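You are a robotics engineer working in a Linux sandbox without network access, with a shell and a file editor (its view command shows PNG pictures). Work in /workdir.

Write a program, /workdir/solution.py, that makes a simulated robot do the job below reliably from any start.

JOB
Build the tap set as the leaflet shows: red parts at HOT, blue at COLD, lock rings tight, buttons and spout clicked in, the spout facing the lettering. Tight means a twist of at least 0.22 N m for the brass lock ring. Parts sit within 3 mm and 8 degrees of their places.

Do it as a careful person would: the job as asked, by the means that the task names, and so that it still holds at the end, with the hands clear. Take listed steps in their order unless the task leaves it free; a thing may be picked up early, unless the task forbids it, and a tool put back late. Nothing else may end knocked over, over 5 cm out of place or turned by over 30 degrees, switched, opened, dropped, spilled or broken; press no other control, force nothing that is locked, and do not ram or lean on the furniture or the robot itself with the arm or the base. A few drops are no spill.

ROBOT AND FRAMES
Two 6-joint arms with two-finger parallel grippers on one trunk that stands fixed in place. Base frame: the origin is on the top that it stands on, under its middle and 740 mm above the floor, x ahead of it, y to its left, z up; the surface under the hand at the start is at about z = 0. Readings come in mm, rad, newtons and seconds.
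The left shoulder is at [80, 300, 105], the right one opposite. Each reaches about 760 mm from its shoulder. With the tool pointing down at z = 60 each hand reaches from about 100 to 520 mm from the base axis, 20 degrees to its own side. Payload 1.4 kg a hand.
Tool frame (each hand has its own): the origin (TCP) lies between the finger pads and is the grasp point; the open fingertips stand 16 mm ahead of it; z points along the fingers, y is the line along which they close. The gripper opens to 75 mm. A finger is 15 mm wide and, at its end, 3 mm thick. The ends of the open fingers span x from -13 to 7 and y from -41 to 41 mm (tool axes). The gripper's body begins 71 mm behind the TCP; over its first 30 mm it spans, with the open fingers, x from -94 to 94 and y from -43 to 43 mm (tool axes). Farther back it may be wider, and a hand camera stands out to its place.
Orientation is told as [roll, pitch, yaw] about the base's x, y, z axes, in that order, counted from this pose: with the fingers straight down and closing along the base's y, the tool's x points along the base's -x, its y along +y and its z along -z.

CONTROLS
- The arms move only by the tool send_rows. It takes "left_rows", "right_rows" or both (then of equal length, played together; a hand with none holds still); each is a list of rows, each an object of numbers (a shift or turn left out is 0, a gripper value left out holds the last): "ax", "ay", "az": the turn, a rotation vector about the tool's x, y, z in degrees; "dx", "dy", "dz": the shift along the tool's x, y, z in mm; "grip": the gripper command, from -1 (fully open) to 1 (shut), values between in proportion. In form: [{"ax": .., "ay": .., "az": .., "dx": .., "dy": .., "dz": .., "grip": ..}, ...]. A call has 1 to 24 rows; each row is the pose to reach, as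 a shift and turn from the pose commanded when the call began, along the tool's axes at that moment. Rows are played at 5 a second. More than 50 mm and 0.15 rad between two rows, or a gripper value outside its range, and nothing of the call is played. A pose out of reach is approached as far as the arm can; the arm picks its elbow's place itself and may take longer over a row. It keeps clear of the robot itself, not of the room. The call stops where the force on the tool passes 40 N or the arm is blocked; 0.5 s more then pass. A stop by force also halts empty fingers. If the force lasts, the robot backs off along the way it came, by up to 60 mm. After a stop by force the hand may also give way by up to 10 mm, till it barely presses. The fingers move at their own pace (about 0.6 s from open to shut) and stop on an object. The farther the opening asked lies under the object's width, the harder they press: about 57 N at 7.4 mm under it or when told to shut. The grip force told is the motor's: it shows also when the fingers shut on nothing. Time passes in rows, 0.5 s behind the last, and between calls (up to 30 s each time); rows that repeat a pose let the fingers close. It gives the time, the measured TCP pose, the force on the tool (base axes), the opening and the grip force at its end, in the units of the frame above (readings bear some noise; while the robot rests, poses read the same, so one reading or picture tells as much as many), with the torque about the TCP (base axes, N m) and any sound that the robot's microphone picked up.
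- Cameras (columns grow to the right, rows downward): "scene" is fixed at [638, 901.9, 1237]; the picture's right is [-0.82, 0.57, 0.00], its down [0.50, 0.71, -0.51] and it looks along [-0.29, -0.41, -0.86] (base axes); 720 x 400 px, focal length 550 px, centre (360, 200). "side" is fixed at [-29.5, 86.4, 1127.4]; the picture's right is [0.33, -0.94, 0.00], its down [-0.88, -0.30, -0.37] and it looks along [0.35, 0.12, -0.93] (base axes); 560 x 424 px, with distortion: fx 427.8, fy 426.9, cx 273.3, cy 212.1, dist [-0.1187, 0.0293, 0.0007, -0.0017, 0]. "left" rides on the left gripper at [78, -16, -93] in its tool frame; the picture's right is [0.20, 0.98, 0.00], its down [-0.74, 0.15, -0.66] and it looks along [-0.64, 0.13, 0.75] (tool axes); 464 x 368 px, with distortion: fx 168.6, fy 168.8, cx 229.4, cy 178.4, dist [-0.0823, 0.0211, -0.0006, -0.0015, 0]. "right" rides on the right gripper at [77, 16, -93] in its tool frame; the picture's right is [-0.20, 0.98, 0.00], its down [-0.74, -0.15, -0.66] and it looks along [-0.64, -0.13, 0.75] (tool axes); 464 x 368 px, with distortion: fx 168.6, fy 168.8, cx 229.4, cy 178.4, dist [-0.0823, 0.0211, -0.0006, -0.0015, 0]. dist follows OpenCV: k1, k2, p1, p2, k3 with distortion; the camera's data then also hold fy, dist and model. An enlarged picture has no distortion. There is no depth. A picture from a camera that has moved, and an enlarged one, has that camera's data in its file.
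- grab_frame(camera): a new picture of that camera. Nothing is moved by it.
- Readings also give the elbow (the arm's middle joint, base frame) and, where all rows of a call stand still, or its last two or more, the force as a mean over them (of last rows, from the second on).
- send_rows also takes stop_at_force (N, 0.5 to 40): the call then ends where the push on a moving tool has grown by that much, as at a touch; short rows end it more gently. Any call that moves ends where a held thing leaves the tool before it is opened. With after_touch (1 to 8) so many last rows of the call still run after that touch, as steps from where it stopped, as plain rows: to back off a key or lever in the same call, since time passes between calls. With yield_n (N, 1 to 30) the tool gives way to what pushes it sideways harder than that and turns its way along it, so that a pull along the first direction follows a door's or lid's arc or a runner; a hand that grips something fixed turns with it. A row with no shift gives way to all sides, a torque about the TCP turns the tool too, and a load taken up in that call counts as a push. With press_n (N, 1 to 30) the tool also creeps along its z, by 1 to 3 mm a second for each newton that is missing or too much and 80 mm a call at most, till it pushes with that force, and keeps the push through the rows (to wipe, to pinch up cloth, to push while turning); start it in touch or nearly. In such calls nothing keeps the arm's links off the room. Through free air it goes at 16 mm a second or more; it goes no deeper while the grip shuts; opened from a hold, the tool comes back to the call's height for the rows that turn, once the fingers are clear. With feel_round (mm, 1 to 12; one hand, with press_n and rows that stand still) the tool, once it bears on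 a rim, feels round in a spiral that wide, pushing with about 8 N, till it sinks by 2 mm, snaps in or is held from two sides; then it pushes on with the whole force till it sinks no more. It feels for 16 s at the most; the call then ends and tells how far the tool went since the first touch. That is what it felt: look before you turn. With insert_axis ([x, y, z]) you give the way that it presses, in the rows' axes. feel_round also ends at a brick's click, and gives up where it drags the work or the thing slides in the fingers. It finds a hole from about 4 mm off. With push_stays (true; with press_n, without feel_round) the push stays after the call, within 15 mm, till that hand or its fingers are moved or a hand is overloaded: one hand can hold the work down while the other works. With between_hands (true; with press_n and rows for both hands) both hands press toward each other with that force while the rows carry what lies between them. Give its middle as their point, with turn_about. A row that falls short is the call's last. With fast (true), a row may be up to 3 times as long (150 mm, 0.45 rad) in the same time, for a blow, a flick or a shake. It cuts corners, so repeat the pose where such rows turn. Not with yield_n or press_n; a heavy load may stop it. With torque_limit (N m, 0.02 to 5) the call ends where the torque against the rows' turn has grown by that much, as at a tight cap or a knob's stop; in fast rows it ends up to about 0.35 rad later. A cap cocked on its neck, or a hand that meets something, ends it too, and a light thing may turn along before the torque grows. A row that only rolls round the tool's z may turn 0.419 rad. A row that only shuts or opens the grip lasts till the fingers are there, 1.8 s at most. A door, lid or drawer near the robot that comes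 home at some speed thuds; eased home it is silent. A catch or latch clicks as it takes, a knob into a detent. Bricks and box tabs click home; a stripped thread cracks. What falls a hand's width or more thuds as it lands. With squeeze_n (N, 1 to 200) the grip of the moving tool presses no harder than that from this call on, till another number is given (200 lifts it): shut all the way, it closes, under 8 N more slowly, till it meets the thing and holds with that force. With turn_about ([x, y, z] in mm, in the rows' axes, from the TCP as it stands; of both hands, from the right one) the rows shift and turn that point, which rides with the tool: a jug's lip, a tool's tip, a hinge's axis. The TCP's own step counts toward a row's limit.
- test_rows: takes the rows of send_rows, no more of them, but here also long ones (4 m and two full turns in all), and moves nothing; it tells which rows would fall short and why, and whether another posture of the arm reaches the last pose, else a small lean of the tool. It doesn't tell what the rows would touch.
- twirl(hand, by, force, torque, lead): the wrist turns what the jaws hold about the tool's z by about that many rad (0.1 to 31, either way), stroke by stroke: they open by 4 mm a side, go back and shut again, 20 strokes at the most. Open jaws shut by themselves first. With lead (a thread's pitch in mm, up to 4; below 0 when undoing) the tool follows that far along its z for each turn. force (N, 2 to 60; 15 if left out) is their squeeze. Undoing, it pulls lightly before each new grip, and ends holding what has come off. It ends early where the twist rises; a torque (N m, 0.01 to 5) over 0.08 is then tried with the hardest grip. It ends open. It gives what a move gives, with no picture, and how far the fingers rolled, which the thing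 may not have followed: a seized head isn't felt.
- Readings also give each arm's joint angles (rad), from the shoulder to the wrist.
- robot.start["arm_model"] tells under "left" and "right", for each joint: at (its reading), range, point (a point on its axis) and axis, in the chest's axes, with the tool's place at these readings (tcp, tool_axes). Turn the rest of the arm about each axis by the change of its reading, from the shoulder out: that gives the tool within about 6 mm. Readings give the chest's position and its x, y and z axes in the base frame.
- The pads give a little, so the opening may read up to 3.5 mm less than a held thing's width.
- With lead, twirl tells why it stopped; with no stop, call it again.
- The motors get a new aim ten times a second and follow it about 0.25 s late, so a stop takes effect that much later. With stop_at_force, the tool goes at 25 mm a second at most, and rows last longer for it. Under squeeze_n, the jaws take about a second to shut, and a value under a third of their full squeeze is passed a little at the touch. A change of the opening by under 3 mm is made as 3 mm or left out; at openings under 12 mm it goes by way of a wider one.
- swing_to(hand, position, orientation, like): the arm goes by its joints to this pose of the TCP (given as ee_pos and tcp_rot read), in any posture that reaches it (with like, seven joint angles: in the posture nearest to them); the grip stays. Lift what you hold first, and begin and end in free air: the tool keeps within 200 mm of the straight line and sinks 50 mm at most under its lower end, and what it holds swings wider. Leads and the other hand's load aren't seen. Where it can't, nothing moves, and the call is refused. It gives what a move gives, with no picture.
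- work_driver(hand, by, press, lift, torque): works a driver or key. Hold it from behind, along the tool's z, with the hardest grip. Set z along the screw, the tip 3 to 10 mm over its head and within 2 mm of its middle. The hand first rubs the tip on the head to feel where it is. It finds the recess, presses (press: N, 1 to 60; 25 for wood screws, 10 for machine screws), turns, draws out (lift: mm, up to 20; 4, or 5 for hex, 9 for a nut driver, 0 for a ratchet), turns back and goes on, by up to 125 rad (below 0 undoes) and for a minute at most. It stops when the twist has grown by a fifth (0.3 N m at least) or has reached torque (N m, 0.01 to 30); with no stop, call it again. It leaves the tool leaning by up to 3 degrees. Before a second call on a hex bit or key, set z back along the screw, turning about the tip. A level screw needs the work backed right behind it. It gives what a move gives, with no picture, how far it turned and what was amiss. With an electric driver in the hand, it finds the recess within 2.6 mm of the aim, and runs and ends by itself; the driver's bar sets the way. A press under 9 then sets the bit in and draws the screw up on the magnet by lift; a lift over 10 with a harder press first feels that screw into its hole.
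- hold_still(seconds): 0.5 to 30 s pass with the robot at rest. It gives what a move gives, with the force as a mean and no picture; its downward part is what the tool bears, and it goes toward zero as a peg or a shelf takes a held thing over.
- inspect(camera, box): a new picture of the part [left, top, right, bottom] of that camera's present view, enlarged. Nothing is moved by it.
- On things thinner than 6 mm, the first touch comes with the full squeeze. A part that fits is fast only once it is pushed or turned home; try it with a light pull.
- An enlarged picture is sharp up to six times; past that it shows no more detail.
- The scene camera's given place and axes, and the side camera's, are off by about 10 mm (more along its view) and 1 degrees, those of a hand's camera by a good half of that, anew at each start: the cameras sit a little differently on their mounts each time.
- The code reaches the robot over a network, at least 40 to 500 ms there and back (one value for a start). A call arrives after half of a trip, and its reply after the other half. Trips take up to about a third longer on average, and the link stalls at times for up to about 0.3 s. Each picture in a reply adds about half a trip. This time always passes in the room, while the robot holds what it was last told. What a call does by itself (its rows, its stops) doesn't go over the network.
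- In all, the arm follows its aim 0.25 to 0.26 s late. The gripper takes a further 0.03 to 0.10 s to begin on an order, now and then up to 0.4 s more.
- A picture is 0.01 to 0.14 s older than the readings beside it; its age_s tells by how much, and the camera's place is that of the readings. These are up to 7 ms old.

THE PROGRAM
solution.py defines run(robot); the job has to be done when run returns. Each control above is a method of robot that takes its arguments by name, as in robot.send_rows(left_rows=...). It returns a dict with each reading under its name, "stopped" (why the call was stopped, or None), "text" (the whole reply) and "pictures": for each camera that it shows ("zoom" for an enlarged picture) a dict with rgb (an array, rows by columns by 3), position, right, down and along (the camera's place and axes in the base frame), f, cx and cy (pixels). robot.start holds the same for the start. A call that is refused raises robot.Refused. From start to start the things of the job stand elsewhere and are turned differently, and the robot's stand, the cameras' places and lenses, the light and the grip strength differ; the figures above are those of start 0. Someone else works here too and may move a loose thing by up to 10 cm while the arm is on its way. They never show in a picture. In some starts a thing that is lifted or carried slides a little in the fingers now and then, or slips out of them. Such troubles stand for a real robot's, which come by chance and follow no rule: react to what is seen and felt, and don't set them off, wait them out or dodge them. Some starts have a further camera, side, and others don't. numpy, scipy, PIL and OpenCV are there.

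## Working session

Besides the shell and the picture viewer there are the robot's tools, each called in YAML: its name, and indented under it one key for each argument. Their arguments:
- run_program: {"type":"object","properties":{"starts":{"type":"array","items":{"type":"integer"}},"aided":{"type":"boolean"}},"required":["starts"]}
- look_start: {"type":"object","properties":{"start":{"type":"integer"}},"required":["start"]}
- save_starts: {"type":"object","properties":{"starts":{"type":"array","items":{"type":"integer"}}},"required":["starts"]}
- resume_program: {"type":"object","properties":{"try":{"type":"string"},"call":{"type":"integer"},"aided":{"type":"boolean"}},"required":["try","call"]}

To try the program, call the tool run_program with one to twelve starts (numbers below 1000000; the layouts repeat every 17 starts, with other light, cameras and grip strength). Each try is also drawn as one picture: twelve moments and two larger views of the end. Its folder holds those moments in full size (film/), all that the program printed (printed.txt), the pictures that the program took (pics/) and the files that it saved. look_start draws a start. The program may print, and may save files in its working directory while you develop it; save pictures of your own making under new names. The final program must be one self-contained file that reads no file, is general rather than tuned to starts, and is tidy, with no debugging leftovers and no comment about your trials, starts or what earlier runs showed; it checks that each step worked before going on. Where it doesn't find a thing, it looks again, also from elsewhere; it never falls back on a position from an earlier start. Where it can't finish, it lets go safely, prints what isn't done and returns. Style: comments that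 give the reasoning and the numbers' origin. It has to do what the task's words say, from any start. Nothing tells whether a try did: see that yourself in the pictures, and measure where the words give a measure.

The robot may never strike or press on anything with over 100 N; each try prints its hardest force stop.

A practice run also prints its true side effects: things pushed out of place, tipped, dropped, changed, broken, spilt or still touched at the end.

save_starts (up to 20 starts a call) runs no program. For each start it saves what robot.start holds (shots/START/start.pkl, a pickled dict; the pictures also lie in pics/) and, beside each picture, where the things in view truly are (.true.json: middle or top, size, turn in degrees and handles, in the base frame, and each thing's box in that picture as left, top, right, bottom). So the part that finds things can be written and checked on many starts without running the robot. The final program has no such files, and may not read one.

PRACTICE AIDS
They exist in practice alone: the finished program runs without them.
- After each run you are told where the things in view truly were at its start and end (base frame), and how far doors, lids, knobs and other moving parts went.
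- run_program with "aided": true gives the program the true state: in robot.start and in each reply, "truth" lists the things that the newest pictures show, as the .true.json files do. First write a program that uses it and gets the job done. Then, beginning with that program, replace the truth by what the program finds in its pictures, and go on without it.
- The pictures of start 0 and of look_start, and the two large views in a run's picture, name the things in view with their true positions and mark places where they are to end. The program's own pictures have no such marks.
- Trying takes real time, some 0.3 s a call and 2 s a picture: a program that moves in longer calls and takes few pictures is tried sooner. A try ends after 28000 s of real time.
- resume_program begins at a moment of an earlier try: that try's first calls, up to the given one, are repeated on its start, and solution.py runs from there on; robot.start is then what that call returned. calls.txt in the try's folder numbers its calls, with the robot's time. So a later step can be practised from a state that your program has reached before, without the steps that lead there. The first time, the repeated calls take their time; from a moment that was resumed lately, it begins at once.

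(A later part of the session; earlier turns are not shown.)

```bash
cd /workdir; cat src/b_shapes.py src/b_things.py
```

```text
# ----------------------------------------------------------------------------------------------
# Shapes
# ----------------------------------------------------------------------------------------------

TABLE, CREAM, WOOD, BRASS, GOLD, CHROME, RED, BLUE, DARK = range(9)


class Shape:
    """A surface of quadrilaterals, made of skins. A skin is a stack of rings of corners, each ring
    counterclockwise seen from the next, with the material of each band between two rings."""

    def __init__(self, *skins):
        self.skins = skins
        quads, materials, ends, sides = [], [], [], []
        for rings, paint in skins:
            after = np.roll(rings, -1, axis=1)
            index = sum(map(len, quads)) + np.arange(rings[1:, :, 0].size).reshape(len(rings) - 1, -1)
            quads.append(np.stack([rings[:-1], after[:-1], after[1:], rings[1:]], axis=2).reshape(-1, 4, 3))
            materials.append(np.repeat(np.broadcast_to(paint, len(index)), index.shape[1]))
            ends += [np.stack(pair, axis=2).reshape(-1, 2, 3) for pair in ((rings[1:-1], after[1:-1]), (rings[:-1], rings[1:]))]
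            sides += [np.stack(pair, axis=2).reshape(-1, 2) for pair in ((index[:-1], index[1:]), (np.roll(index, 1, axis=1), index))]
        self.quads, self.materials, self.ends, self.sides = map(np.concatenate, (quads, materials, ends, sides))
        across = np.cross(self.quads[:, 2] - self.quads[:, 0], self.quads[:, 3] - self.quads[:, 1])
        self.areas, self.normals, self.middles = norm(across, axis=1) / 2, unit(across), self.quads.mean(axis=1)
        one, other = self.sides.T
        self.sharp = (angle(self.normals[one], self.normals[other]) > 28) | (self.materials[one] != self.materials[other])
        self.sharp &= (self.materials[one] != DARK) | (self.materials[other] != DARK)      # these creases do not show
        corners = self.quads.reshape(-1, 3)
        self.low, self.high = corners.min(axis=0), corners.max(axis=0)
        self.middle, self.radius = (self.low + self.high) / 2, norm(self.high - self.low) / 2

    def __add__(self, other):
        return Shape(*self.skins, *other.skins)

    def moved(self, T):
        order = 1 if np.linalg.det(T) > 0 else -1
        return Shape(*((carry(T, rings[:, ::order]), paint) for rings, paint in self.skins))

    def facing(self, eye):
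        return np.sum((eye - self.middles) * self.normals, axis=1) > 0

    def hides(self, eye, points):
        """Which points lie behind the surface, seen from the eye."""
        hidden = np.zeros(len(points), bool)
        rays = points - eye
        rays = rays - 0.6 * unit(rays)      # a point must not be hidden by the face that it lies on
        near = norm(np.cross(unit(rays), self.middle - eye), axis=1) < self.radius
        quads = self.quads[self.facing(eye)] - eye
        if near.any() and len(quads):
            # A ray meets a face where it is a sum of the rays to its corners with no negative share.
            walls = np.cross(np.roll(quads, -1, axis=1), quads)
            within = np.all(walls.astype(np.float32) @ rays[near].T.astype(np.float32) >= 0, axis=1)
            normals = self.normals[self.facing(eye)]
            behind = normals @ rays[near].T < np.sum(normals * quads.mean(axis=1), axis=1)[:, None]
            hidden[near] = np.any(within & behind, axis=0)
        return hidden

    def edges(self, eye, spacing):
        """Marks on the outline and the creases in sight: the number of the edge and the place along it."""
        front = self.facing(eye)[self.sides]
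        chosen = np.flatnonzero((front[:, 0] != front[:, 1]) | (front[:, 0] & self.sharp))
        a, b = np.moveaxis(self.ends[chosen], 1, 0)
        lengths = norm(np.cross(b - a, unit(a - eye)), axis=1)
        total = np.cumsum(lengths)
        places = np.arange(spacing / 2, total[-1], spacing)
        k = np.searchsorted(total, places)
        numbers, along = chosen[k], 1 - (total[k] - places) / lengths[k]
        seen = ~self.hides(eye, self.marks(numbers, along)[0])
        return numbers[seen], along[seen]

    def marks(self, numbers, along):
        a, b = np.moveaxis(self.ends[numbers], 1, 0)
        return a + (b - a) * along[:, None], unit(b - a)

    def scatter(self, count):
        """Points spread evenly over the surface, with the number of the face that each lies on."""
        total = np.cumsum(self.areas)
        faces = np.searchsorted(total, (np.arange(count) + 0.5) * total[-1] / count)
        u, v = (np.arange(count)[:, None] * [0.7549, 0.5698] % 1).T[..., None]      # an even 2-D sequence
        a, b, c, d = np.moveaxis(self.quads[faces], 1, 0)
        return (a + (b - a) * u) * (1 - v) + (d + (c - d) * u) * v, faces


def lathe(outline, paint, corners=40):
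    """A turned body, from its (radius, height) outline drawn upward on the outside."""
    a = np.arange(corners) * 2 * np.pi / corners
    r, z = np.array(outline, float).T[..., None]
    return Shape((np.stack([r * np.cos(a), r * np.sin(a), z + 0 * a], axis=-1), paint))


def prism(sections, paint):
    """A body with flat sides, from its (x from, x to, y from, y to, z) sections, closed at both ends."""
    rings = [[(x0, y0, z), (x1, y0, z), (x1, y1, z), (x0, y1, z)] for x0, x1, y0, y1, z in sections]
    caps = [np.tile(np.mean(ring, axis=0), (4, 1)) for ring in (rings[0], rings[-1])]
    return Shape((np.array([caps[0], *rings, caps[1]], float), paint))


def block(x0, x1, y0, y1, z0, z1, paint):
    return prism([(x0, x1, y0, y1, z0), (x0, x1, y0, y1, z1)], paint)
# The finger's sections from its root to its tip, for the finger on the +y side with its pad at y = 0.
FINGER = [(-92, 9, 3.2, 29, -66), (-92, 8.2, 2.8, 25, -58), (-62, 7.8, 2.5, 22.6, -55), (-25.8, 7.4, -0.4, 6.3, -15.2),
          (-7.1, 7.7, -0.4, 1.75, 9.7), (-4, 5.5, -0.4, 1.7, 11.7)]
TIP = 14.0      # the fingers touch a table this far ahead of the TCP, a little beyond what is seen of them
MIRROR = np.diag([1.0, -1.0, 1.0, 1.0])
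BODY = block(-92, 12, -43, 43, -130, -68, DARK)
CAMERA = block(64, 100, -32, 32, -120, -82, DARK)
WRIST = block(-90, 2, -45, 45, -215, -130, DARK)
LIMB = lathe([(0, -50), (55, -50), (55, 300), (0, 300)], DARK, 12)


@functools.lru_cache(64)
def fingers(opening, sections=len(FINGER)):
    finger = prism(FINGER[-sections:], DARK).moved(shift(y=opening / 2))
    return finger + finger.moved(MIRROR)


def hand_parts(hand, opening):
    return [(fingers(round(opening, 1)), hand), (BODY, hand)]


# The deck's frame: the origin on its top at the middle seat, x away from the lettering, y toward HOT.
DECK_HEIGHT, SEAT_HEIGHT, SEAT_PITCH = 56.3, 13.0, 100.0
SEAT = lathe([(9.5, 0), (13.55, 0), (13.55, SEAT_HEIGHT), (9.5, SEAT_HEIGHT), (9.5, 0)], BRASS)
DECK = (block(-58.1, 49.5, -159.8, 159.8, -17.4, 0, CREAM) + block(-58.1, 49.5, -159.8, -142, -DECK_HEIGHT, -17.4, CREAM)
        + block(-58.1, 49.5, 142, 159.8, -DECK_HEIGHT, -17.4, CREAM)
        + SEAT.moved(shift(y=-SEAT_PITCH)) + SEAT + SEAT.moved(shift(y=SEAT_PITCH)))


def valve_shape(colour):
    body = [(0, 0), (8.1, 0), (8.9, 0.8), (8.9, 7.9), (8.9, 22), (12.5, 22), (12.5, 25), (7, 25), (7, 31.9), (5, 34), (5, 44), (0, 44)]
    return (lathe(body, [colour] * 3 + [BRASS] * 4 + [colour] * 2 + [BRASS] * 2, 32)
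            + prism([(-3.5, 3.5, -3.5, 3.5, 44), (-3.5, 3.5, -3.5, 3.5, 63.8), (-2.6, 2.6, -2.6, 2.6, 66.3)], BRASS)
            + lathe([(2.6, 66.3), (2.6, 75.2), (1.8, 76), (0, 76)], BRASS, 16))


def handle_shape():
    hub = [(5.3, 0), (10.2, 0), (10.2, 6.5), (14.8, 7.1), (16.9, 12.9), (16.7, 16.9), (14.6, 21.5), (9.3, 22.5), (5.4, 22.5)]
    hole = [[(-k, -k, z), (k, -k, z), (k, k, z), (-k, k, z)] for k, z in ((5.5, 22.5), (3.7, 22.5), (3.7, 1.2), (4.7, 0), (5.5, 0))]
    # The flat top mirrors other things than the shoulder round it, so it counts as another metal, with an edge.
    shape = lathe(hub, [GOLD] * 7 + [BRASS], 32) + Shape((np.array(hole, float), [BRASS] + [GOLD] * 3))
    arm = lathe([(3.9, 13), (5.6, 23.6), (5.2, 25.4), (4, 27), (2.2, 28), (0, 28.3)], CHROME, 16).moved(shift(z=14.2) @ turn('y', 90))
    return sum((arm.moved(turn('z', a)) for a in (0, 90, 180, 270)), shape)


SPOUT_RISE, SPOUT_BEND, SPOUT_ARC = 81.7, 39.5, 148.3


def along_spout(degrees):
    """The frame on the spout's tube this far round its bend, with z along the tube."""
    return shift(x=-SPOUT_BEND, z=SPOUT_RISE) @ turn('y', -np.asarray(degrees, float)) @ shift(x=SPOUT_BEND)


def spout_shape():
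    spigot = [(0, 0), (7.7, 0)] + [(8.9, z) for z in (1.2, 6.2, 7.8, 13.2, 14.8, 21)]      # with two rubber rings
    foot = lathe(spigot + [(16.3, 21), (16.3, 23), (10.5, 27), (10.5, SPOUT_RISE)], [BRASS] * 3 + [DARK, BRASS] * 2 + [CHROME] * 4, 24)
    bend = Shape((carry(along_spout(np.linspace(0, SPOUT_ARC, 15)), carry(turn('z', np.arange(24) * 15), [(10.5, 0, 0)])[:, 0]), CHROME))
    return foot + bend + lathe([(10.5, 0), (12, 0), (12, 14.3), (0, 14.3)], GOLD, 24).moved(along_spout(SPOUT_ARC))


def across(z, turns=36):
    """Pinches across a part's axis at this height: frames whose y is the line along which fingers close."""
    return shift(z=z) @ turn('z', np.arange(turns) * 360 / turns)


# The tool's poses in the part's frame before and after the fingers shut, their openings then, and a cost.
Grips = collections.namedtuple('Grips', 'before after openings widths costs')


class Kind:
    """A kind of thing. Its frame has the origin in the middle of its underside, and z up as it is fitted.

    period: the turn about z after which it looks the same, 0 for a round one.
    pinches: where it can be taken, as (frames, width, cost).
    rests: the ways in which it lies still on a table, as (tilt about x, turn about its own z); the usual one first.
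    over, home: its height above the deck while it is aimed, and once it is fitted.
    proud: how far above home it may stand when it has entered its seat but is not yet pushed in.
    """

    def __init__(self, name, shape, period, pinches=(), rests=((0, 0),), over=0.0, home=0.0, proud=2.5):
        self.name, self.shape, self.period, self.pinches = name, shape, period, pinches
        self.over, self.home, self.proud = over, home, proud
        self.rests = [self.grounded(turn('x', x) @ turn('z', z) @ shift(*-shape.middle)) for x, z in rests]
        self.turns = turn('z', np.arange(0, 360, period if 0 < period < 360 else 10))

    def grounded(self, pose):
        """This pose, raised or lowered till the thing touches the table."""
        return shift(z=-lowest(pose, self.shape.quads[:, 0])) @ pose

    def seen_resting(self, pose, eye, level):
        """This pose, moved along the line of sight, which a picture tells least, till it rests at this level."""
        way = carry(pose, self.shape.middle) - eye
        return shift(*way * (level + self.grounded(pose)[2, 3] - pose[2, 3]) / way[2]) @ pose

    def falls(self):
        """For each whole degree of tilt at which the part may be let go on the table, the tilt at which it comes
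        to rest: it rolls the way in which its weight sinks. The opening fingers may nudge it by 8 degrees."""
        tilts, corners = np.arange(181), self.shape.quads[:, 0] - cloud(self.shape, 1.2).mean(axis=0)
        heights, ends = -lowest(turn('x', tilts) @ turn('z', 45), corners), np.minimum(tilts + 8, 180)
        for _ in tilts:
            around = np.clip(ends + [[-1], [0], [1]], 0, 180)
            ends = around[heights[around].argmin(axis=0), tilts]
        return ends

    def grips(self):
        """All grips that take the part at a pinch and touch it nowhere else. The tips reach 2 to 11 mm past the
        pinch and may be 4 mm off its middle, to get at a part that is hemmed in; a deep bite in the middle is
        safest. As a last resort, one finger of the wide open hand draws a squat, round part to the other."""
        pitch, bite, aside = np.array(list(itertools.product(np.arange(-180, 180, 7.5), (2, 5, 8, 11), (-4, 0, 4)))).T
        points, found = cloud(self.shape, self.shape.radius / 12), []
        heights, backs, outsides = np.array([(z, x, y) for x, _, _, y, z in FINGER]).T
        for frames, width, cost in self.pinches:
            far = (75 - width) / 2 - 6
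            for frame in frames:
                tools = frame @ turn('y', -pitch) @ DOWN @ shift(x=aside, z=bite - TIP)
                x, y, z = np.moveaxis(carry(inv(tools), points), -1, 0)
                beside = (np.abs(y) > width / 2 + 1) & (np.abs(y) < opening_for(width) / 2 + np.interp(z, heights, outsides) + 2)
                fouled = beside & (z < TIP + 1) & (x < 10) & (x > np.interp(z, heights, backs) - 2) | (z < heights[0] + 6)
                free = ~fouled.any(axis=1)
                for drawn in (0, -far, far) if self.period == 0 and far > 8 else (0,):
                    found.append(np.broadcast_arrays(opening_for(width + 2 * abs(drawn)), width, drawn, (cost + 2.5 * (11 - bite) + 7 * np.abs(aside))[free]) + (tools[free],))
        openings, widths, drawn, costs, tools = map(np.concatenate, zip(*found))
        return Grips(tools @ shift(y=drawn), tools, openings, widths, costs + 60 * (drawn != 0))


ANY_WAY_UP = (0, 0), (90, 0), (180, 0)


def opening_for(width):
    return np.minimum(np.round(width + 16), 75)


# The valve's top pin ends 68 mm above the deck, so parts that go over it are aimed from a little higher.
RED_VALVE, BLUE_VALVE = VALVES = tuple(Kind(name + ' valve', valve_shape(colour), 90, [(across(56, 4), 7, 0), (across(61, 4), 7, 20)], ((0, 0), (80.3, 0), (101.2, 0)), over=24, home=-8.3)
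                         for name, colour in (('red', RED), ('blue', BLUE)))
RING = Kind('lock ring', lathe([(16, 0), (17.8, 0), (18, 15), (17, 16), (7.6, 16), (7.6, 13), (14, 13), (14, 0), (16, 0)], BRASS), 0,
            [(across(9), 36, 0)], ANY_WAY_UP, over=76, home=9.2)
BELL = Kind('bell cover', lathe([(23, 0), (27, 0), (27, 2.9), (22.4, 5.9), (22.5, 22), (20.8, 27.5), (18.7, 32.3), (16.4, 35), (13.4, 36.7),
                                 (5.5, 38), (5.5, 35.5), (12, 34.5), (15, 32.8), (17, 30.5), (19.5, 24), (20, 0), (23, 0)], CHROME), 0, [(across(19), 45, 0), (across(1.5, 12), 54, 40)], ((0, 0), (103, 0), (180, 0)), over=76)
HANDLE = Kind('cross handle', handle_shape(), 90, [(across(15.5, 4), 56.6, 0), (turn('z', 45) @ across(15.5, 4), 33.4, 20)], ((0, 0), (45, 45), (180, 0)), over=76, home=38)
RED_BUTTON, BLUE_BUTTON = BUTTONS = tuple(Kind(name + ' button', lathe([(0, 10), (2.7, 10), (2.7, 1), (3.7, 0), (8.5, 0), (8.5, 11), (7.2, 12.5), (0, 12.5)], colour, 32), 0,
                                [(across(8), 17, 0)], ANY_WAY_UP, over=76, home=60, proud=4.5) for name, colour in (('red', RED), ('blue', BLUE)))
COLLAR = Kind('collar', lathe([(20, 0), (27, 0), (27, 8.9), (18.9, 14), (14.05, 14), (14.05, 0), (20, 0)], GOLD), 0, [(across(6.5), 54, 0)], ANY_WAY_UP, over=36)
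SPOUT = Kind('spout', spout_shape(), 360,
             [(across(z, 24), 21, 0) for z in (55, 75)] + [(along_spout(a) @ across(0, 24), 21, a / 4) for a in range(15, 140, 20)],
             rests=((93, 0), (-93, 0)), over=26, home=-8, proud=14)
# Before it is pushed home, the spout stands a little higher and leans to its nozzle as far as the seat lets it.
LOOSE_SPOUT = shift(z=SPOUT.home + 12) @ turn('y', -3.6) @ shift(z=-11)
BLOCK = Kind('block', block(-35, 35, -100, 100, 0, 26, WOOD), 180)
HOLE_FLOOR = 5.0      # mm over the table, in the block's holes
LEAFLET = Kind('leaflet', prism([(-210, 210, -96.5, 96, 0), (-210, 210, 90, 96.5, 265)], CREAM), 360)


class Thing:
    def __init__(self, kind, pose, fallen=False):
        self.kind, self.shape, self.pose, self.fallen, self.fitted = kind, kind.shape, pose, fallen, False

    @property
    def level(self):
        """The height of what it rests on."""
        return self.pose[2, 3] - self.kind.grounded(self.pose)[2, 3]

    @property
    def middle(self):
        return carry(self.pose, self.shape.middle)
```

```bash
cd /workdir; cat src/g_bench.py
```

```text
# ----------------------------------------------------------------------------------------------
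# What is known of the table, and the choice of grips
# ----------------------------------------------------------------------------------------------

POLE = lathe([(0, 0), (55, 0), (55, 20), (35, 20), (35, 700), (0, 700)], DARK).moved(shift(x=10))
FOOT = block(-38, 38, -102, 102, 0, 4, DARK) + lathe([(0, 4), (38, 4), (38, 150), (0, 150)], DARK)
HOVER, LIFT = 45.0, 35.0      # mm: where a part is looked at before the grip, and how far it is raised after it


def tightness(arm, tools):
    """The cost of being near the end of the arm's range."""
    room = arm.room(tools)
    return np.where(room > 0.5, np.maximum(15 - room, 0) + 30 * np.maximum(5 - room, 0), np.inf)


def seat_opening(kind):
    """How wide the fingers open to let a part go on its seat. The spout then leans over by some 7 mm."""
    return 55.0 if kind is SPOUT else opening_for(kind.grips.widths.max())


def raised(arm, tools):
    """The poses after lifting: straight up, and also back where the arm is at full stretch."""
    up = shift(z=LIFT) @ tools
    return np.where((arm.room(up) > 3)[..., None, None], up, up @ shift(z=-30))


def backed(arm, tools, distance):
    """The poses after drawing the open fingers off a part: along themselves, or more upward where the arm would
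    fold up too far. That is by 40 degrees at most, the slope of a finger's back, which else would hook the spout."""
    slopes = np.multiply.outer([0, 1], np.clip(np.degrees(np.arctan2(tools[..., 2, 0], -tools[..., 2, 2])), -40, 40))
    along, upward = arm.room(tools @ turn('y', -slopes) @ shift(z=-HOVER) @ turn('y', slopes))
    slope = np.where((along < 12) & (upward > along + 2), slopes[1], 0)
    return tools @ turn('y', -slope) @ shift(z=-np.multiply.outer(distance, np.ones_like(slope))) @ turn('y', slope)


class Bench:
    def __init__(self, robot):
        self.link = Link(robot)
        self.arms = [Arm(self.link, name) for name in ('left', 'right')]
        self.main = self.deck = None      # the arm nearer to the deck fits all parts; the other passes it the far ones
        self.things, self.hot_side = [], 0
        self.busy = None           # the arm at work and the part that it deals with
        self.failed_grips = []     # (arm, pose of the tool)
        self.lost = []             # things that are no longer where they were, but may still be near there

    def other(self, arm):
        return self.arms[arm is self.arms[0]]

    def choose(self, main):
        self.main = main
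        for arm in self.arms:
            self.other(arm).neighbour = arm.skeleton(self.parked(arm))

    def standing(self, without=None):
        """All that stands on the table, as (shape, pose)."""
        loads = [arm.load for arm in self.arms]
        found = [(POLE, np.eye(4))] + [(FOOT, shift(*arm.base[:2])) for arm in self.arms]
        found += [(thing.shape, thing.pose) for thing in self.things if thing is not without and thing not in loads]
        return found + [(DECK, self.deck)] * (self.deck is not None)

    def parked(self, arm):
        """Where an arm waits. The main arm swings outward, so the other can get at parts close to its foot."""
        return arm.around(95, 340, 260, 30) if arm is self.main else arm.around(0, 190, 260, 30)

    def heights(self, arm, without=None):
        """What this arm has to keep clear of; that includes the other arm, parked."""
        other = self.other(arm)
        hand = self.parked(other)
        body = other.limbs(hand) + [(shape, hand) for shape in (fingers(75), BODY, CAMERA, WRIST)]
        return Heights(self.standing(without) + body + [(thing.shape, thing.pose) for thing in self.lost])

    @staticmethod
    def pose_costs(arm, tools, openings, heights, backs=(0,)):
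        """A cost for each pose of the tool, about in degrees of lean, which also has to be free when the fingers
        are drawn off by the given distances. It is infinite where the pose cannot be taken and rises steeply
        before that, so that a plan still works if the part sits a little differently in the fingers."""
        costs = angle(tools[:, :3, 2], -UP) + 0.15 * np.abs(arm.joints(tools)[:, 5])      # little roll of the wrist
        openings = np.broadcast_to(openings, len(tools))
        for back in backs:
            left = np.flatnonzero(np.isfinite(costs))
            poses = backed(arm, tools[left], back) if back else tools[left]
            costs[left] += tightness(arm, poses) / len(backs) + np.where(arm_depths(arm, poses, heights) < 0, 0, np.inf)
            for opening in np.unique(openings[left]):
                picks = np.flatnonzero(np.isfinite(costs[left]) & (openings[left] == opening))
                for part in np.array_split(picks, len(picks) // 1000 + 1):
                    points = carry(poses[part], hand_cloud(opening))
                    depths = [np.max(heights.at(points, margin) - points[..., 2], axis=-1) for margin in (0, 2, 6, 14)]
                    nearness = [60, 8, 3, 1] @ np.clip(np.add(depths, [[0.8], [0.8], [2.5], [0]]), 0, 10)
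                    costs[left[part]] += np.where(depths[0] < 1.5, nearness, np.inf)
        return costs

    def grip_costs(self, arm, kind, poses, numbers, heights):
        """The cost of taking a part that lies in each of these poses by the grip of that number."""
        tools = poses @ kind.grips.before[numbers]
        costs, steep = np.full(len(tools), np.inf), angle(tools[:, :3, 2], -UP) < 61
        tools, numbers = tools[steep], numbers[steep]
        far = np.maximum(norm(tools[:, :2, 3] - arm.base[:2], axis=1) - 520, 0)      # friction spoils fine moves out there
        costs[steep] = (kind.grips.costs[numbers] + 0.4 * far + tightness(arm, raised(arm, tools)) / 3
                        + self.pose_costs(arm, tools, kind.grips.openings[numbers], heights, (0, HOVER / 2, HOVER)))
        return costs

    def best_grips(self, arm, thing, extra=0.0):
        """The numbers of a thing's grips that this arm can make where the thing is now, and their costs, best
        first. They are tried in the order of their own costs (plus the extra ones) till there are enough."""
        grips, heights = thing.kind.grips, self.heights(arm, thing)
        tools, extra = thing.pose @ grips.before, np.broadcast_to(extra, len(grips.costs))
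        least = grips.costs + extra + angle(tools[:, :3, 2], -UP)
        costs = np.full(len(least), np.inf)
        for part in np.array_split(np.argsort(least), len(least) // 2000 + 1):
            if np.sum(costs < least[part[0]] + 25) > 500 and norm(thing.middle[:2] - arm.base[:2]) > 160:
                break
            costs[part] = extra[part] + self.grip_costs(arm, thing.kind, thing.pose, part, heights)
        order = np.flatnonzero(np.isfinite(costs))
        for failed in [tool for owner, tool in self.failed_grips if owner is arm and len(order)]:
            apart = gap(failed, tools[order])
            costs[order] += 80 * np.exp(-(norm(apart[:, :3], axis=1) / 20) ** 2 - (norm(apart[:, 3:], axis=1) / 30) ** 2)
        order = order[np.argsort(costs[order])]
        order = order[self.allowed(arm, tools[order])]
        return order, costs[order]

    @staticmethod
    def allowed(arm, tools):
        """Which of these grips, given best first, the robot allows. It is asked only about those near its own
        body, and each answer is taken for all grips within 7 degrees and 10 mm, till six are allowed."""
        good = (norm(tools[:, :2, 3] - arm.base[:2], axis=1) > 230) & (arm.apart(tools) > 150)
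        unknown, answers = ~good, []
        while unknown.any() and sum(answers) < 6 and len(answers) < 150:
            tool = tools[unknown.argmax()]
            apart = gap(tool, tools)
            alike = unknown & (norm(apart[:, :3], axis=1) < 10) & (norm(apart[:, 3:], axis=1) < 7)
            answers.append(arm.may_work_at([backed(arm, tool, HOVER), tool, raised(arm, tool)]))
            good[alike], unknown[alike] = answers[-1], False
        return good

    def seat_costs(self, kind, y, grips, heights):
        """For each grip and each turn of the part on its seat, the cost of fitting it. The spout is turned
        home afterwards, which costs the more the farther it has to go."""
        tools = (self.deck @ shift(y=y) @ kind.turns @ grips[:, None]).reshape(-1, 4, 4)
        costs = tightness(self.main, shift(z=kind.over) @ tools) / 2
        left = np.isfinite(costs)
        costs[left] += self.pose_costs(self.main, shift(z=kind.home) @ tools[left], seat_opening(kind), heights, (0, 25))
        return costs.reshape(len(grips), -1) + (kind is SPOUT) * 0.1 * np.abs(heading(kind.turns[:, :, 0]))

    def direct_grip(self, thing, y):
        """The cost and the number of the best grip with which the main arm can both take a part and fit it."""
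        numbers, costs = self.best_grips(self.main, thing)
        heights, best = self.heights(self.main, thing), (np.inf, None)
        for first in range(0, min(len(numbers), 2400), 60):
            if costs[first] > best[0] - 10:
                break
            chosen = numbers[first:first + 60]
            totals = costs[first:first + 60] + 0.7 * self.seat_costs(thing.kind, y, thing.kind.grips.after[chosen], heights).min(axis=1)
            if totals.min() < best[0]:
                best = totals.min(), chosen[totals.argmin()]
        return best

    def fitting_grips(self, thing, y):
        """The numbers of some good grips with which a part could be taken off the table and fitted, and the
        costs of fitting it with them."""
        grips = thing.kind.grips
        steep = np.any([angle((rest @ grips.after)[:, :3, 2], -UP) < 55 for rest in thing.kind.rests[:1 + (thing.kind is SPOUT)]], axis=0)
        numbers = RANDOM.permutation(np.flatnonzero(steep & (grips.costs < 20)))[:800]
        costs = 0.7 * self.seat_costs(thing.kind, y, grips.after[numbers], self.heights(self.main, thing)).min(axis=1)
        best = np.argsort(costs)[:min(150, np.isfinite(costs).sum())]
        return numbers[best], costs[best]

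    def free_places(self, thing, heights, count=8000):
        """Random poses in which a part could rest on the table, clear of other things and of the arms' feet."""
        kind = thing.kind
        places = shift(RANDOM.uniform(130, 600, count), self.main.side * RANDOM.uniform(-250, 650, count))
        poses = places @ turn('z', RANDOM.uniform(0, 360, count)) @ np.array(kind.rests)[RANDOM.integers(len(kind.rests), size=count)]
        outline = carry(poses, cloud(kind.shape, kind.shape.radius / 3))
        spans = [norm(places[:, :2, 3] - arm.base[:2], axis=1) for arm in self.arms]
        return poses[(heights.at(outline, 24).max(axis=-1) == 0) & (np.min(spans, axis=0) > 250)]

    def prospects(self, thing, poses, numbers, costs):
        """What it would still cost to fit a part from each of these poses, going by twelve of its fitting grips.
        Where none of them can be made, at least being upright and near the main arm counts."""
        away = norm(poses[:, :2, 3] - self.main.base[:2], axis=1)
        least = 400 + 3 * angle(poses[:, :3, 2], UP) * (thing.kind is not SPOUT) + 0.5 * np.abs(away - 330)
        heights = self.heights(self.main, thing)
        for picks in RANDOM.integers(len(numbers), size=(12, len(poses))) if len(numbers) else ():
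            least = np.minimum(least, costs[picks] + self.grip_costs(self.main, thing.kind, poses, numbers[picks], heights))
        return least

    def resting_place(self, arm, thing, grips, costs, poses, prospects):
        """The best of these poses for the arm to set a part down in, with one of these grips: the cost of it
        all, the index of the grip and the pose."""
        heights = self.heights(arm, thing)
        places, picks = RANDOM.integers(len(poses), size=30000), RANDOM.integers(len(grips), size=30000)
        tools = poses[places] @ grips[picks]
        totals = costs[picks] + prospects[places] + np.where(tools[:, 2, 2] < -0.45, tightness(arm, shift(z=LIFT) @ tools) / 2, np.inf)
        best = np.argsort(totals + 0.7 * angle(tools[:, :3, 2], -UP))[:3000]
        totals = totals[best] + 0.7 * self.pose_costs(arm, tools[best], opening_for(thing.kind.grips.widths.max()), heights, (0, HOVER))
        return totals.min(), picks[best[totals.argmin()]], poses[places[best[totals.argmin()]]]

    def better_place(self, thing, y):
        """The best way to fit a part by setting it down elsewhere first: the cost of it all, the arm that moves
        it, the number of its grip and the part's new pose."""
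        poses = self.free_places(thing, self.heights(self.main, thing))
        prospects = self.prospects(thing, poses, *self.fitting_grips(thing, y))
        best = np.inf, None, None, None
        for arm in self.arms:
            numbers, costs = (values[:500] for values in self.best_grips(arm, thing))
            if len(numbers):
                total, k, pose = self.resting_place(arm, thing, thing.kind.grips.after[numbers], costs, poses, prospects)
                if total < best[0]:
                    best = total, arm, numbers[k], pose
        return best

    def way_up(self, thing, y):
        """The best way to right a part that has toppled, given as better_place gives it. The hand takes it leaning
        one way and sets it down leaning the other. The table leaves room for some 42 degrees each way, so a part
        that is upside down is first laid on its side, or is let go a little over the table."""
        kind, count, best = thing.kind, 24000, (np.inf, None, None, None)
        places = self.free_places(thing, self.heights(self.main, thing))[:, :2, 3]
        tilt, askew = angle(thing.pose[:3, 2], UP), 3 * angle(kind.grips.after[:, :3, 2], -UP)
        opening = opening_for(kind.grips.widths.max())
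        for arm in self.arms:
            numbers, costs = (values[:300] for values in self.best_grips(arm, thing, askew))
            if not len(numbers):
                continue
            picks, tilts = RANDOM.integers(len(numbers), size=count), np.clip(tilt - RANDOM.uniform(-5, 120, count), 0, tilt)
            grips = kind.grips.after[numbers[picks]]
            spots = shift(*places[RANDOM.integers(len(places), size=count)].T) @ turn('z', RANDOM.uniform(0, 360, count))
            # The line along which the fingers close stays level, and the part turns about it.
            poses = kind.grounded(spots @ turn('x', tilts) @ turn('z', 180 * RANDOM.integers(2, size=count) - heading(grips[:, :3, 1])))
            rests, drops = kind.falls[tilts.astype(int)], np.maximum(1.5 - lowest(poses @ grips, hand_cloud(opening)), 0)
            poses = shift(z=drops) @ poses
            totals = (costs - askew[numbers])[picks] + 3 * rests + 1.5 * np.abs(tilts - rests) + np.where(drops < 35, 4 * drops, np.inf)
            totals += tightness(arm, poses @ grips) + tightness(arm, shift(z=LIFT) @ poses @ grips) / 2
            left = np.argsort(totals)[:2500]
            totals = totals[left] + 0.7 * self.pose_costs(arm, poses[left] @ grips[left], opening, self.heights(arm, thing), (0, HOVER))
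            # The main hand should be able to take it again from the side of its top.
            again = spots[left] @ shift(z=30) @ turn('x', np.minimum(rests[left], 42))
            totals += np.min([self.pose_costs(self.main, again @ turn('z', spin) @ DOWN, opening, self.heights(self.main, thing)).clip(0, 150)
                              for spin in (90, -90)], axis=0)
            if totals.min() < best[0]:
                best = totals.min(), arm, numbers[picks[left[totals.argmin()]]], poses[left[totals.argmin()]]
        return best
```

```bash
cd /workdir; cat src/i_work.py
```

```text
# ----------------------------------------------------------------------------------------------
# Taking parts and setting them down
# ----------------------------------------------------------------------------------------------

FULL_GRIP = 200


class Picker(Finder):

    def pinpoint(self, arm, thing, span=14):
        """A thing's pose as this arm's camera sees it from close by. Moves are aimed at this pose, so the
        calibration's remaining errors drop out."""
        view, others = zoom_on(arm, thing.shape, thing.pose, span), self.near(thing.middle, thing)
        about = shift(*thing.middle)
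        upright = abs(thing.pose[2, 2]) > 0.99
        yaws = {0: [0], 90: np.arange(-40, 45, 10)}.get(thing.kind.period if upright else 360, [-8, -4, 0, 4, 8])
        guesses = about @ turn('z', yaws) @ inv(about) @ thing.pose
        tilt = 1.0 if upright and thing.kind is not SPOUT else 3.0
        fit = finest(best_fit(thing.shape, shift(z=z) @ guesses, grid((span, 1), (span, 1), (0, 1)), view, [3, 3, 3, tilt, tilt, 5], others=others)
                   for z in (0, -6, 6))      # far out and close to the foot, the calibration misses heights by that much
        if thing.kind is SPOUT and fit.quality < 0.65:      # it may lean at any angle
            second = refit_spout(self.cover(view, thing), Heights(self.standing(thing)), thing.pose, others)
            fit = finest([fit, Fit(SPOUT.shape, second.pose, [view], [3] * 6, others=others)])
        elif thing.kind is not SPOUT and thing.fallen:      # from afar, one way up may pass for another
            second = finest(find_resting(thing.kind, rest, view, unit(thing.middle - view.eye), thing.level, others) for rest in thing.kind.rests)
            fit = second if second.quality > fit.quality + 0.02 else fit
        self.note('seen', thing, view, fit)
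        if fit.quality < GOOD_FIT:
            raise Trouble('the %s is not where it was' % thing.kind.name)
        return fit.pose

    def look_in_hand(self, arm):
        """Measure how the part sits in the fingers: it may have slid along the pads or turned between them. The
        pads leave it little freedom in the other ways, except that the spout's round tube can roll."""
        thing = arm.load
        if not holds(arm):
            raise Trouble('the %s is not in the fingers' % thing.kind.name)
        view = zoom_on(arm, thing.shape, arm.pose @ arm.held, 8)
        spread = [4, 1, 4, 6, 8, 6] if thing.kind is SPOUT else [3, 0.7, 3, 1.2, 4, 0.7 if thing.kind in VALVES else 3]
        fit = likeliest_fit(thing.shape, view.hand @ arm.held, view.hand @ shift(z=TIP / 2), np.array(spread), view, self.near(view.hand[:3, 3]))
        self.note('held', thing, view, fit)
        arm.held = inv(view.hand) @ fit.pose

    def go_over(self, arm, thing, number):
        """Bring the open fingers to a grip's doorstep. The grip counts as failed till it is made."""
        tool = thing.pose @ thing.kind.grips.before[number]
        self.busy = arm, thing
        self.failed_grips.append((arm, tool))
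        self.log('grip', arm.name, thing.kind.name, thing.middle, 'lean', angle(tool[:3, 2], -UP), 'opening', thing.kind.grips.openings[number])
        arm.set_grip(thing.kind.grips.openings[number])
        self.travel(arm, backed(arm, tool, HOVER))

    def close_on(self, arm, thing, seen, number):
        """From close by, go to a grip on a thing at the pose where it was seen, and shut the fingers."""
        before, after, _, width, _ = (values[number] for values in thing.kind.grips)
        goal = seen @ before
        arm.settle(backed(arm, goal, HOVER - 10), 1.5, 2)
        arm.reach(goal)
        error = gap(arm.pose, goal)
        if norm(error[:3]) > 4:
            raise Trouble('the fingers met something on their way to the %s' % thing.kind.name)
        arm.held = step(error * [1, 0, 1, 0, 1, 0]) @ inv(after)      # the pads centre the part and set it square
        arm.set_grip(0, squeeze_n=FULL_GRIP)
        if not width - 4 < arm.opening < width + 2.5:      # the pads give by up to 3.5 mm
            raise Trouble('the fingers shut to %.0f mm on the %s' % (arm.opening, thing.kind.name))
        arm.load = thing
        self.failed_grips.pop()

    def take(self, arm, thing, number):
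        """Take a part and lift it. False if it turns out to lie so differently that the grip needs thinking over."""
        grip, before = thing.kind.grips.before[number], thing.pose
        self.go_over(arm, thing, number)
        seen = self.pinpoint(arm, thing)
        thing.pose = shift(z=thing.level) @ thing.kind.grounded(seen)      # a picture tells heights worst
        change = gap(before @ grip, thing.pose @ grip)
        if norm(change[:3]) > 9 or norm(change[3:]) > 7:
            self.failed_grips.pop()
            return False
        self.close_on(arm, thing, seen, number)
        self.lift(arm)
        self.look_in_hand(arm)
        return True

    def lift(self, arm):
        """Raise the part in the fingers. One that reaches under the deck is first slid out; one on a seat or in
        the block, which no short slide frees, rises straight till it is free."""
        heights, points = self.heights(arm), carry(arm.pose @ arm.held, cloud(arm.load.shape, arm.load.shape.radius / 15))
        buried = -heights.clearance(np.eye(4), points, 2)
        if buried > 12:
            slides = shift(*grid((24, 3), (24, 3), (0, 1)).T) @ shift(z=2)
            free = (heights.clearance(slides, points, 6) > -8) & (heights.clearance(slides @ arm.pose, hand_cloud(round(arm.opening)), 2) > -3)
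            free &= arm.room(slides @ arm.pose) > 2
            if free.any():
                arm.glide(line(arm.pose, min(slides[free], key=norm) @ arm.pose, 4.0))
            elif buried > LIFT - 8:
                arm.glide(line(arm.pose, shift(z=buried + 8 - LIFT) @ arm.pose, 7.0))
        arm.glide(line(arm.pose, raised(arm, arm.pose), 7.0))

    def let_go(self, arm, back, opening=0.0):
        """Open the fingers with no strain left in the arm, and draw them back."""
        arm.glide([arm.pose])
        if arm.load:
            arm.load.pose, arm.load = arm.pose @ arm.held, None
        arm.set_grip(max(opening_for(arm.opening), opening))
        arm.glide(line(arm.pose, backed(arm, arm.pose, back), 9.0))

    def set_down(self, arm, pose):
        """Set the part in the fingers on the table. The table is felt for, since its height is known to 4 mm only."""
        thing = arm.load
        self.travel(arm, shift(z=LIFT) @ pose @ inv(arm.held))
        self.look_in_hand(arm)
        arm.reach(shift(z=8) @ pose @ inv(arm.held), 2.0)
        self.lower(arm, pose, -8.0, 3.0)
        self.let_go(arm, HOVER)
        thing.pose = thing.kind.grounded(thing.pose)

    def lower(self, arm, frame, bottom, stride=6.0):
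        """Lower the part in the fingers over the frame, a stride at a time, which presses with some 4 N at
        most. Returns its height over the frame when it has reached the bottom or stopped sinking."""
        height = height_over(frame, arm)
        while height > bottom + 0.7:
            before = height
            arm.glide(shift(z=np.linspace(height, max(height - stride, bottom), 3)[1:]) @ frame @ inv(arm.held), push=[0, 1.5])
            height = height_over(frame, arm)
            if before - height < 0.8:
                break
        return height

    def put_aside(self, arm):
        """Set the part in the fingers down at a free place, or else back where it was taken."""
        thing, back = arm.load, arm.load.pose
        if self.heights(arm).clearance(arm.pose @ arm.held, cloud(thing.shape, thing.shape.radius / 15), 2) < 15:
            self.lift(arm)
        self.look_in_hand(arm)
        poses = self.free_places(thing, self.heights(arm))
        cost, _, pose = self.resting_place(arm, thing, inv(arm.held)[None], np.zeros(1), poses, self.prospects(thing, poses, (), ()))
        self.set_down(arm, pose if np.isfinite(cost) else back)

    def draw_out(self, thing):
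        """The last resort for a round part that stands too close to the deck for any grip. The hand tilts away
        from the deck, so that one finger gets behind the part, and slides it out between both fingers."""
        arm, opening = self.main, thing.kind.grips.widths.max() + 9
        spins, tilts, leans, flips = RANDOM.uniform([0, 0, -20, 0], [360, 21, 20, 2], (3000, 4)).T
        tools = turn('z', spins) @ turn('x', tilts) @ turn('y', leans) @ turn('z', 180 * flips.astype(int)) @ DOWN @ shift(z=-TIP)
        tools = shift(z=1 - lowest(tools, hand_cloud(opening))) @ tools      # from the part's foot
        slides = turn('z', spins) @ shift(y=-25) @ turn('z', -spins)
        foot, costs = shift(*thing.middle[:2]), 0.3 * (tilts + np.abs(leans))
        low, high = Heights(self.standing(thing), 37), self.heights(arm, thing)      # the deck's plate begins 39 mm up
        for poses in (*backed(arm, foot @ tools, HOVER * np.array([1, 0.5, 0.2, 0])), slides @ foot @ tools):
            points = carry(poses, hand_cloud(opening))
            costs += tightness(arm, poses)
            for margin, weight in ((0, np.inf), (2, 30), (4, 15), (6, 8), (10, 4)):
                tops = np.where(points[..., 2] < 35, low.at(points, margin), high.at(points, margin))
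                costs += np.where(np.any(tops > points[..., 2], axis=1), weight, 0)
        for k in np.argsort(costs)[:min(20, np.isfinite(costs).sum())]:
            if arm.may_work_at([backed(arm, foot @ tools[k], HOVER), foot @ tools[k], slides[k] @ foot @ tools[k]]):
                break
        else:
            raise Trouble('neither hand can take the %s where it lies' % thing.kind.name)
        self.log('draw out', costs[k], spins[k], tilts[k], leans[k])
        arm.set_grip(opening)
        self.travel(arm, backed(arm, foot @ tools[k], HOVER))
        tool = shift(*self.pinpoint(arm, thing)[:3, 3]) @ tools[k]
        arm.settle(backed(arm, tool, HOVER - 10), 1.5, 2)
        arm.reach(tool)
        self.log('at', gap(tool, arm.pose))
        arm.set_grip(0, squeeze_n=10)      # a hard squeeze would shoot it out from between the tilted pads
        self.log('shut', arm.opening)
        arm.glide(line(arm.pose, slides[k] @ tool, 4.0))
        thing.pose = slides[k] @ thing.pose
        self.let_go(arm, HOVER)

    def fetch(self, kind, y):
        """Get a part of this kind into the main hand with a grip that can fit it. A part that lies too far,
        on its side or hemmed in is first moved, by either hand, to where it lies better."""
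        for _ in range(12):
            thing = self.loose(kind, self.deck @ shift(y=y))
            cost, number = self.direct_grip(thing, y)
            toppled = kind is not SPOUT and thing.pose[2, 2] < 0.95
            cost += 150 * toppled      # a hand that leans far fits a part less surely
            # An easy grip costs some 30. A move has its own risks, so it has to save a good deal.
            detour, arm, other_number, pose = (self.way_up if toppled else self.better_place)(thing, y) if cost > 100 else (np.inf,) * 4
            self.log('costs', cost, detour)
            if detour + 50 < cost:
                self.log('move to', pose[:3, 3], angle(pose[:3, 2], UP))
                if self.take(arm, thing, other_number):
                    self.set_down(arm, pose)
                    if toppled and pose[2, 2] < 0.999:      # it falls or rolls to some rest
                        self.search_anew(thing)
                    self.park(self.other(self.main))
            elif number is None:
                self.busy = self.main, thing
                if kind.period or abs(thing.pose[2, 2]) < 0.9:
                    raise Trouble('neither hand can take the %s where it lies' % kind.name)
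                self.draw_out(thing)
            elif self.take(self.main, thing, number):
                return thing
        raise Trouble('no grip on the %s lets it be fitted' % kind.name)


def holds(arm):
    return arm.opening > arm.load.kind.grips.widths.min() - 4


def height_over(frame, arm):
    return (arm.pose @ arm.held)[2, 3] - frame[2, 3]
```

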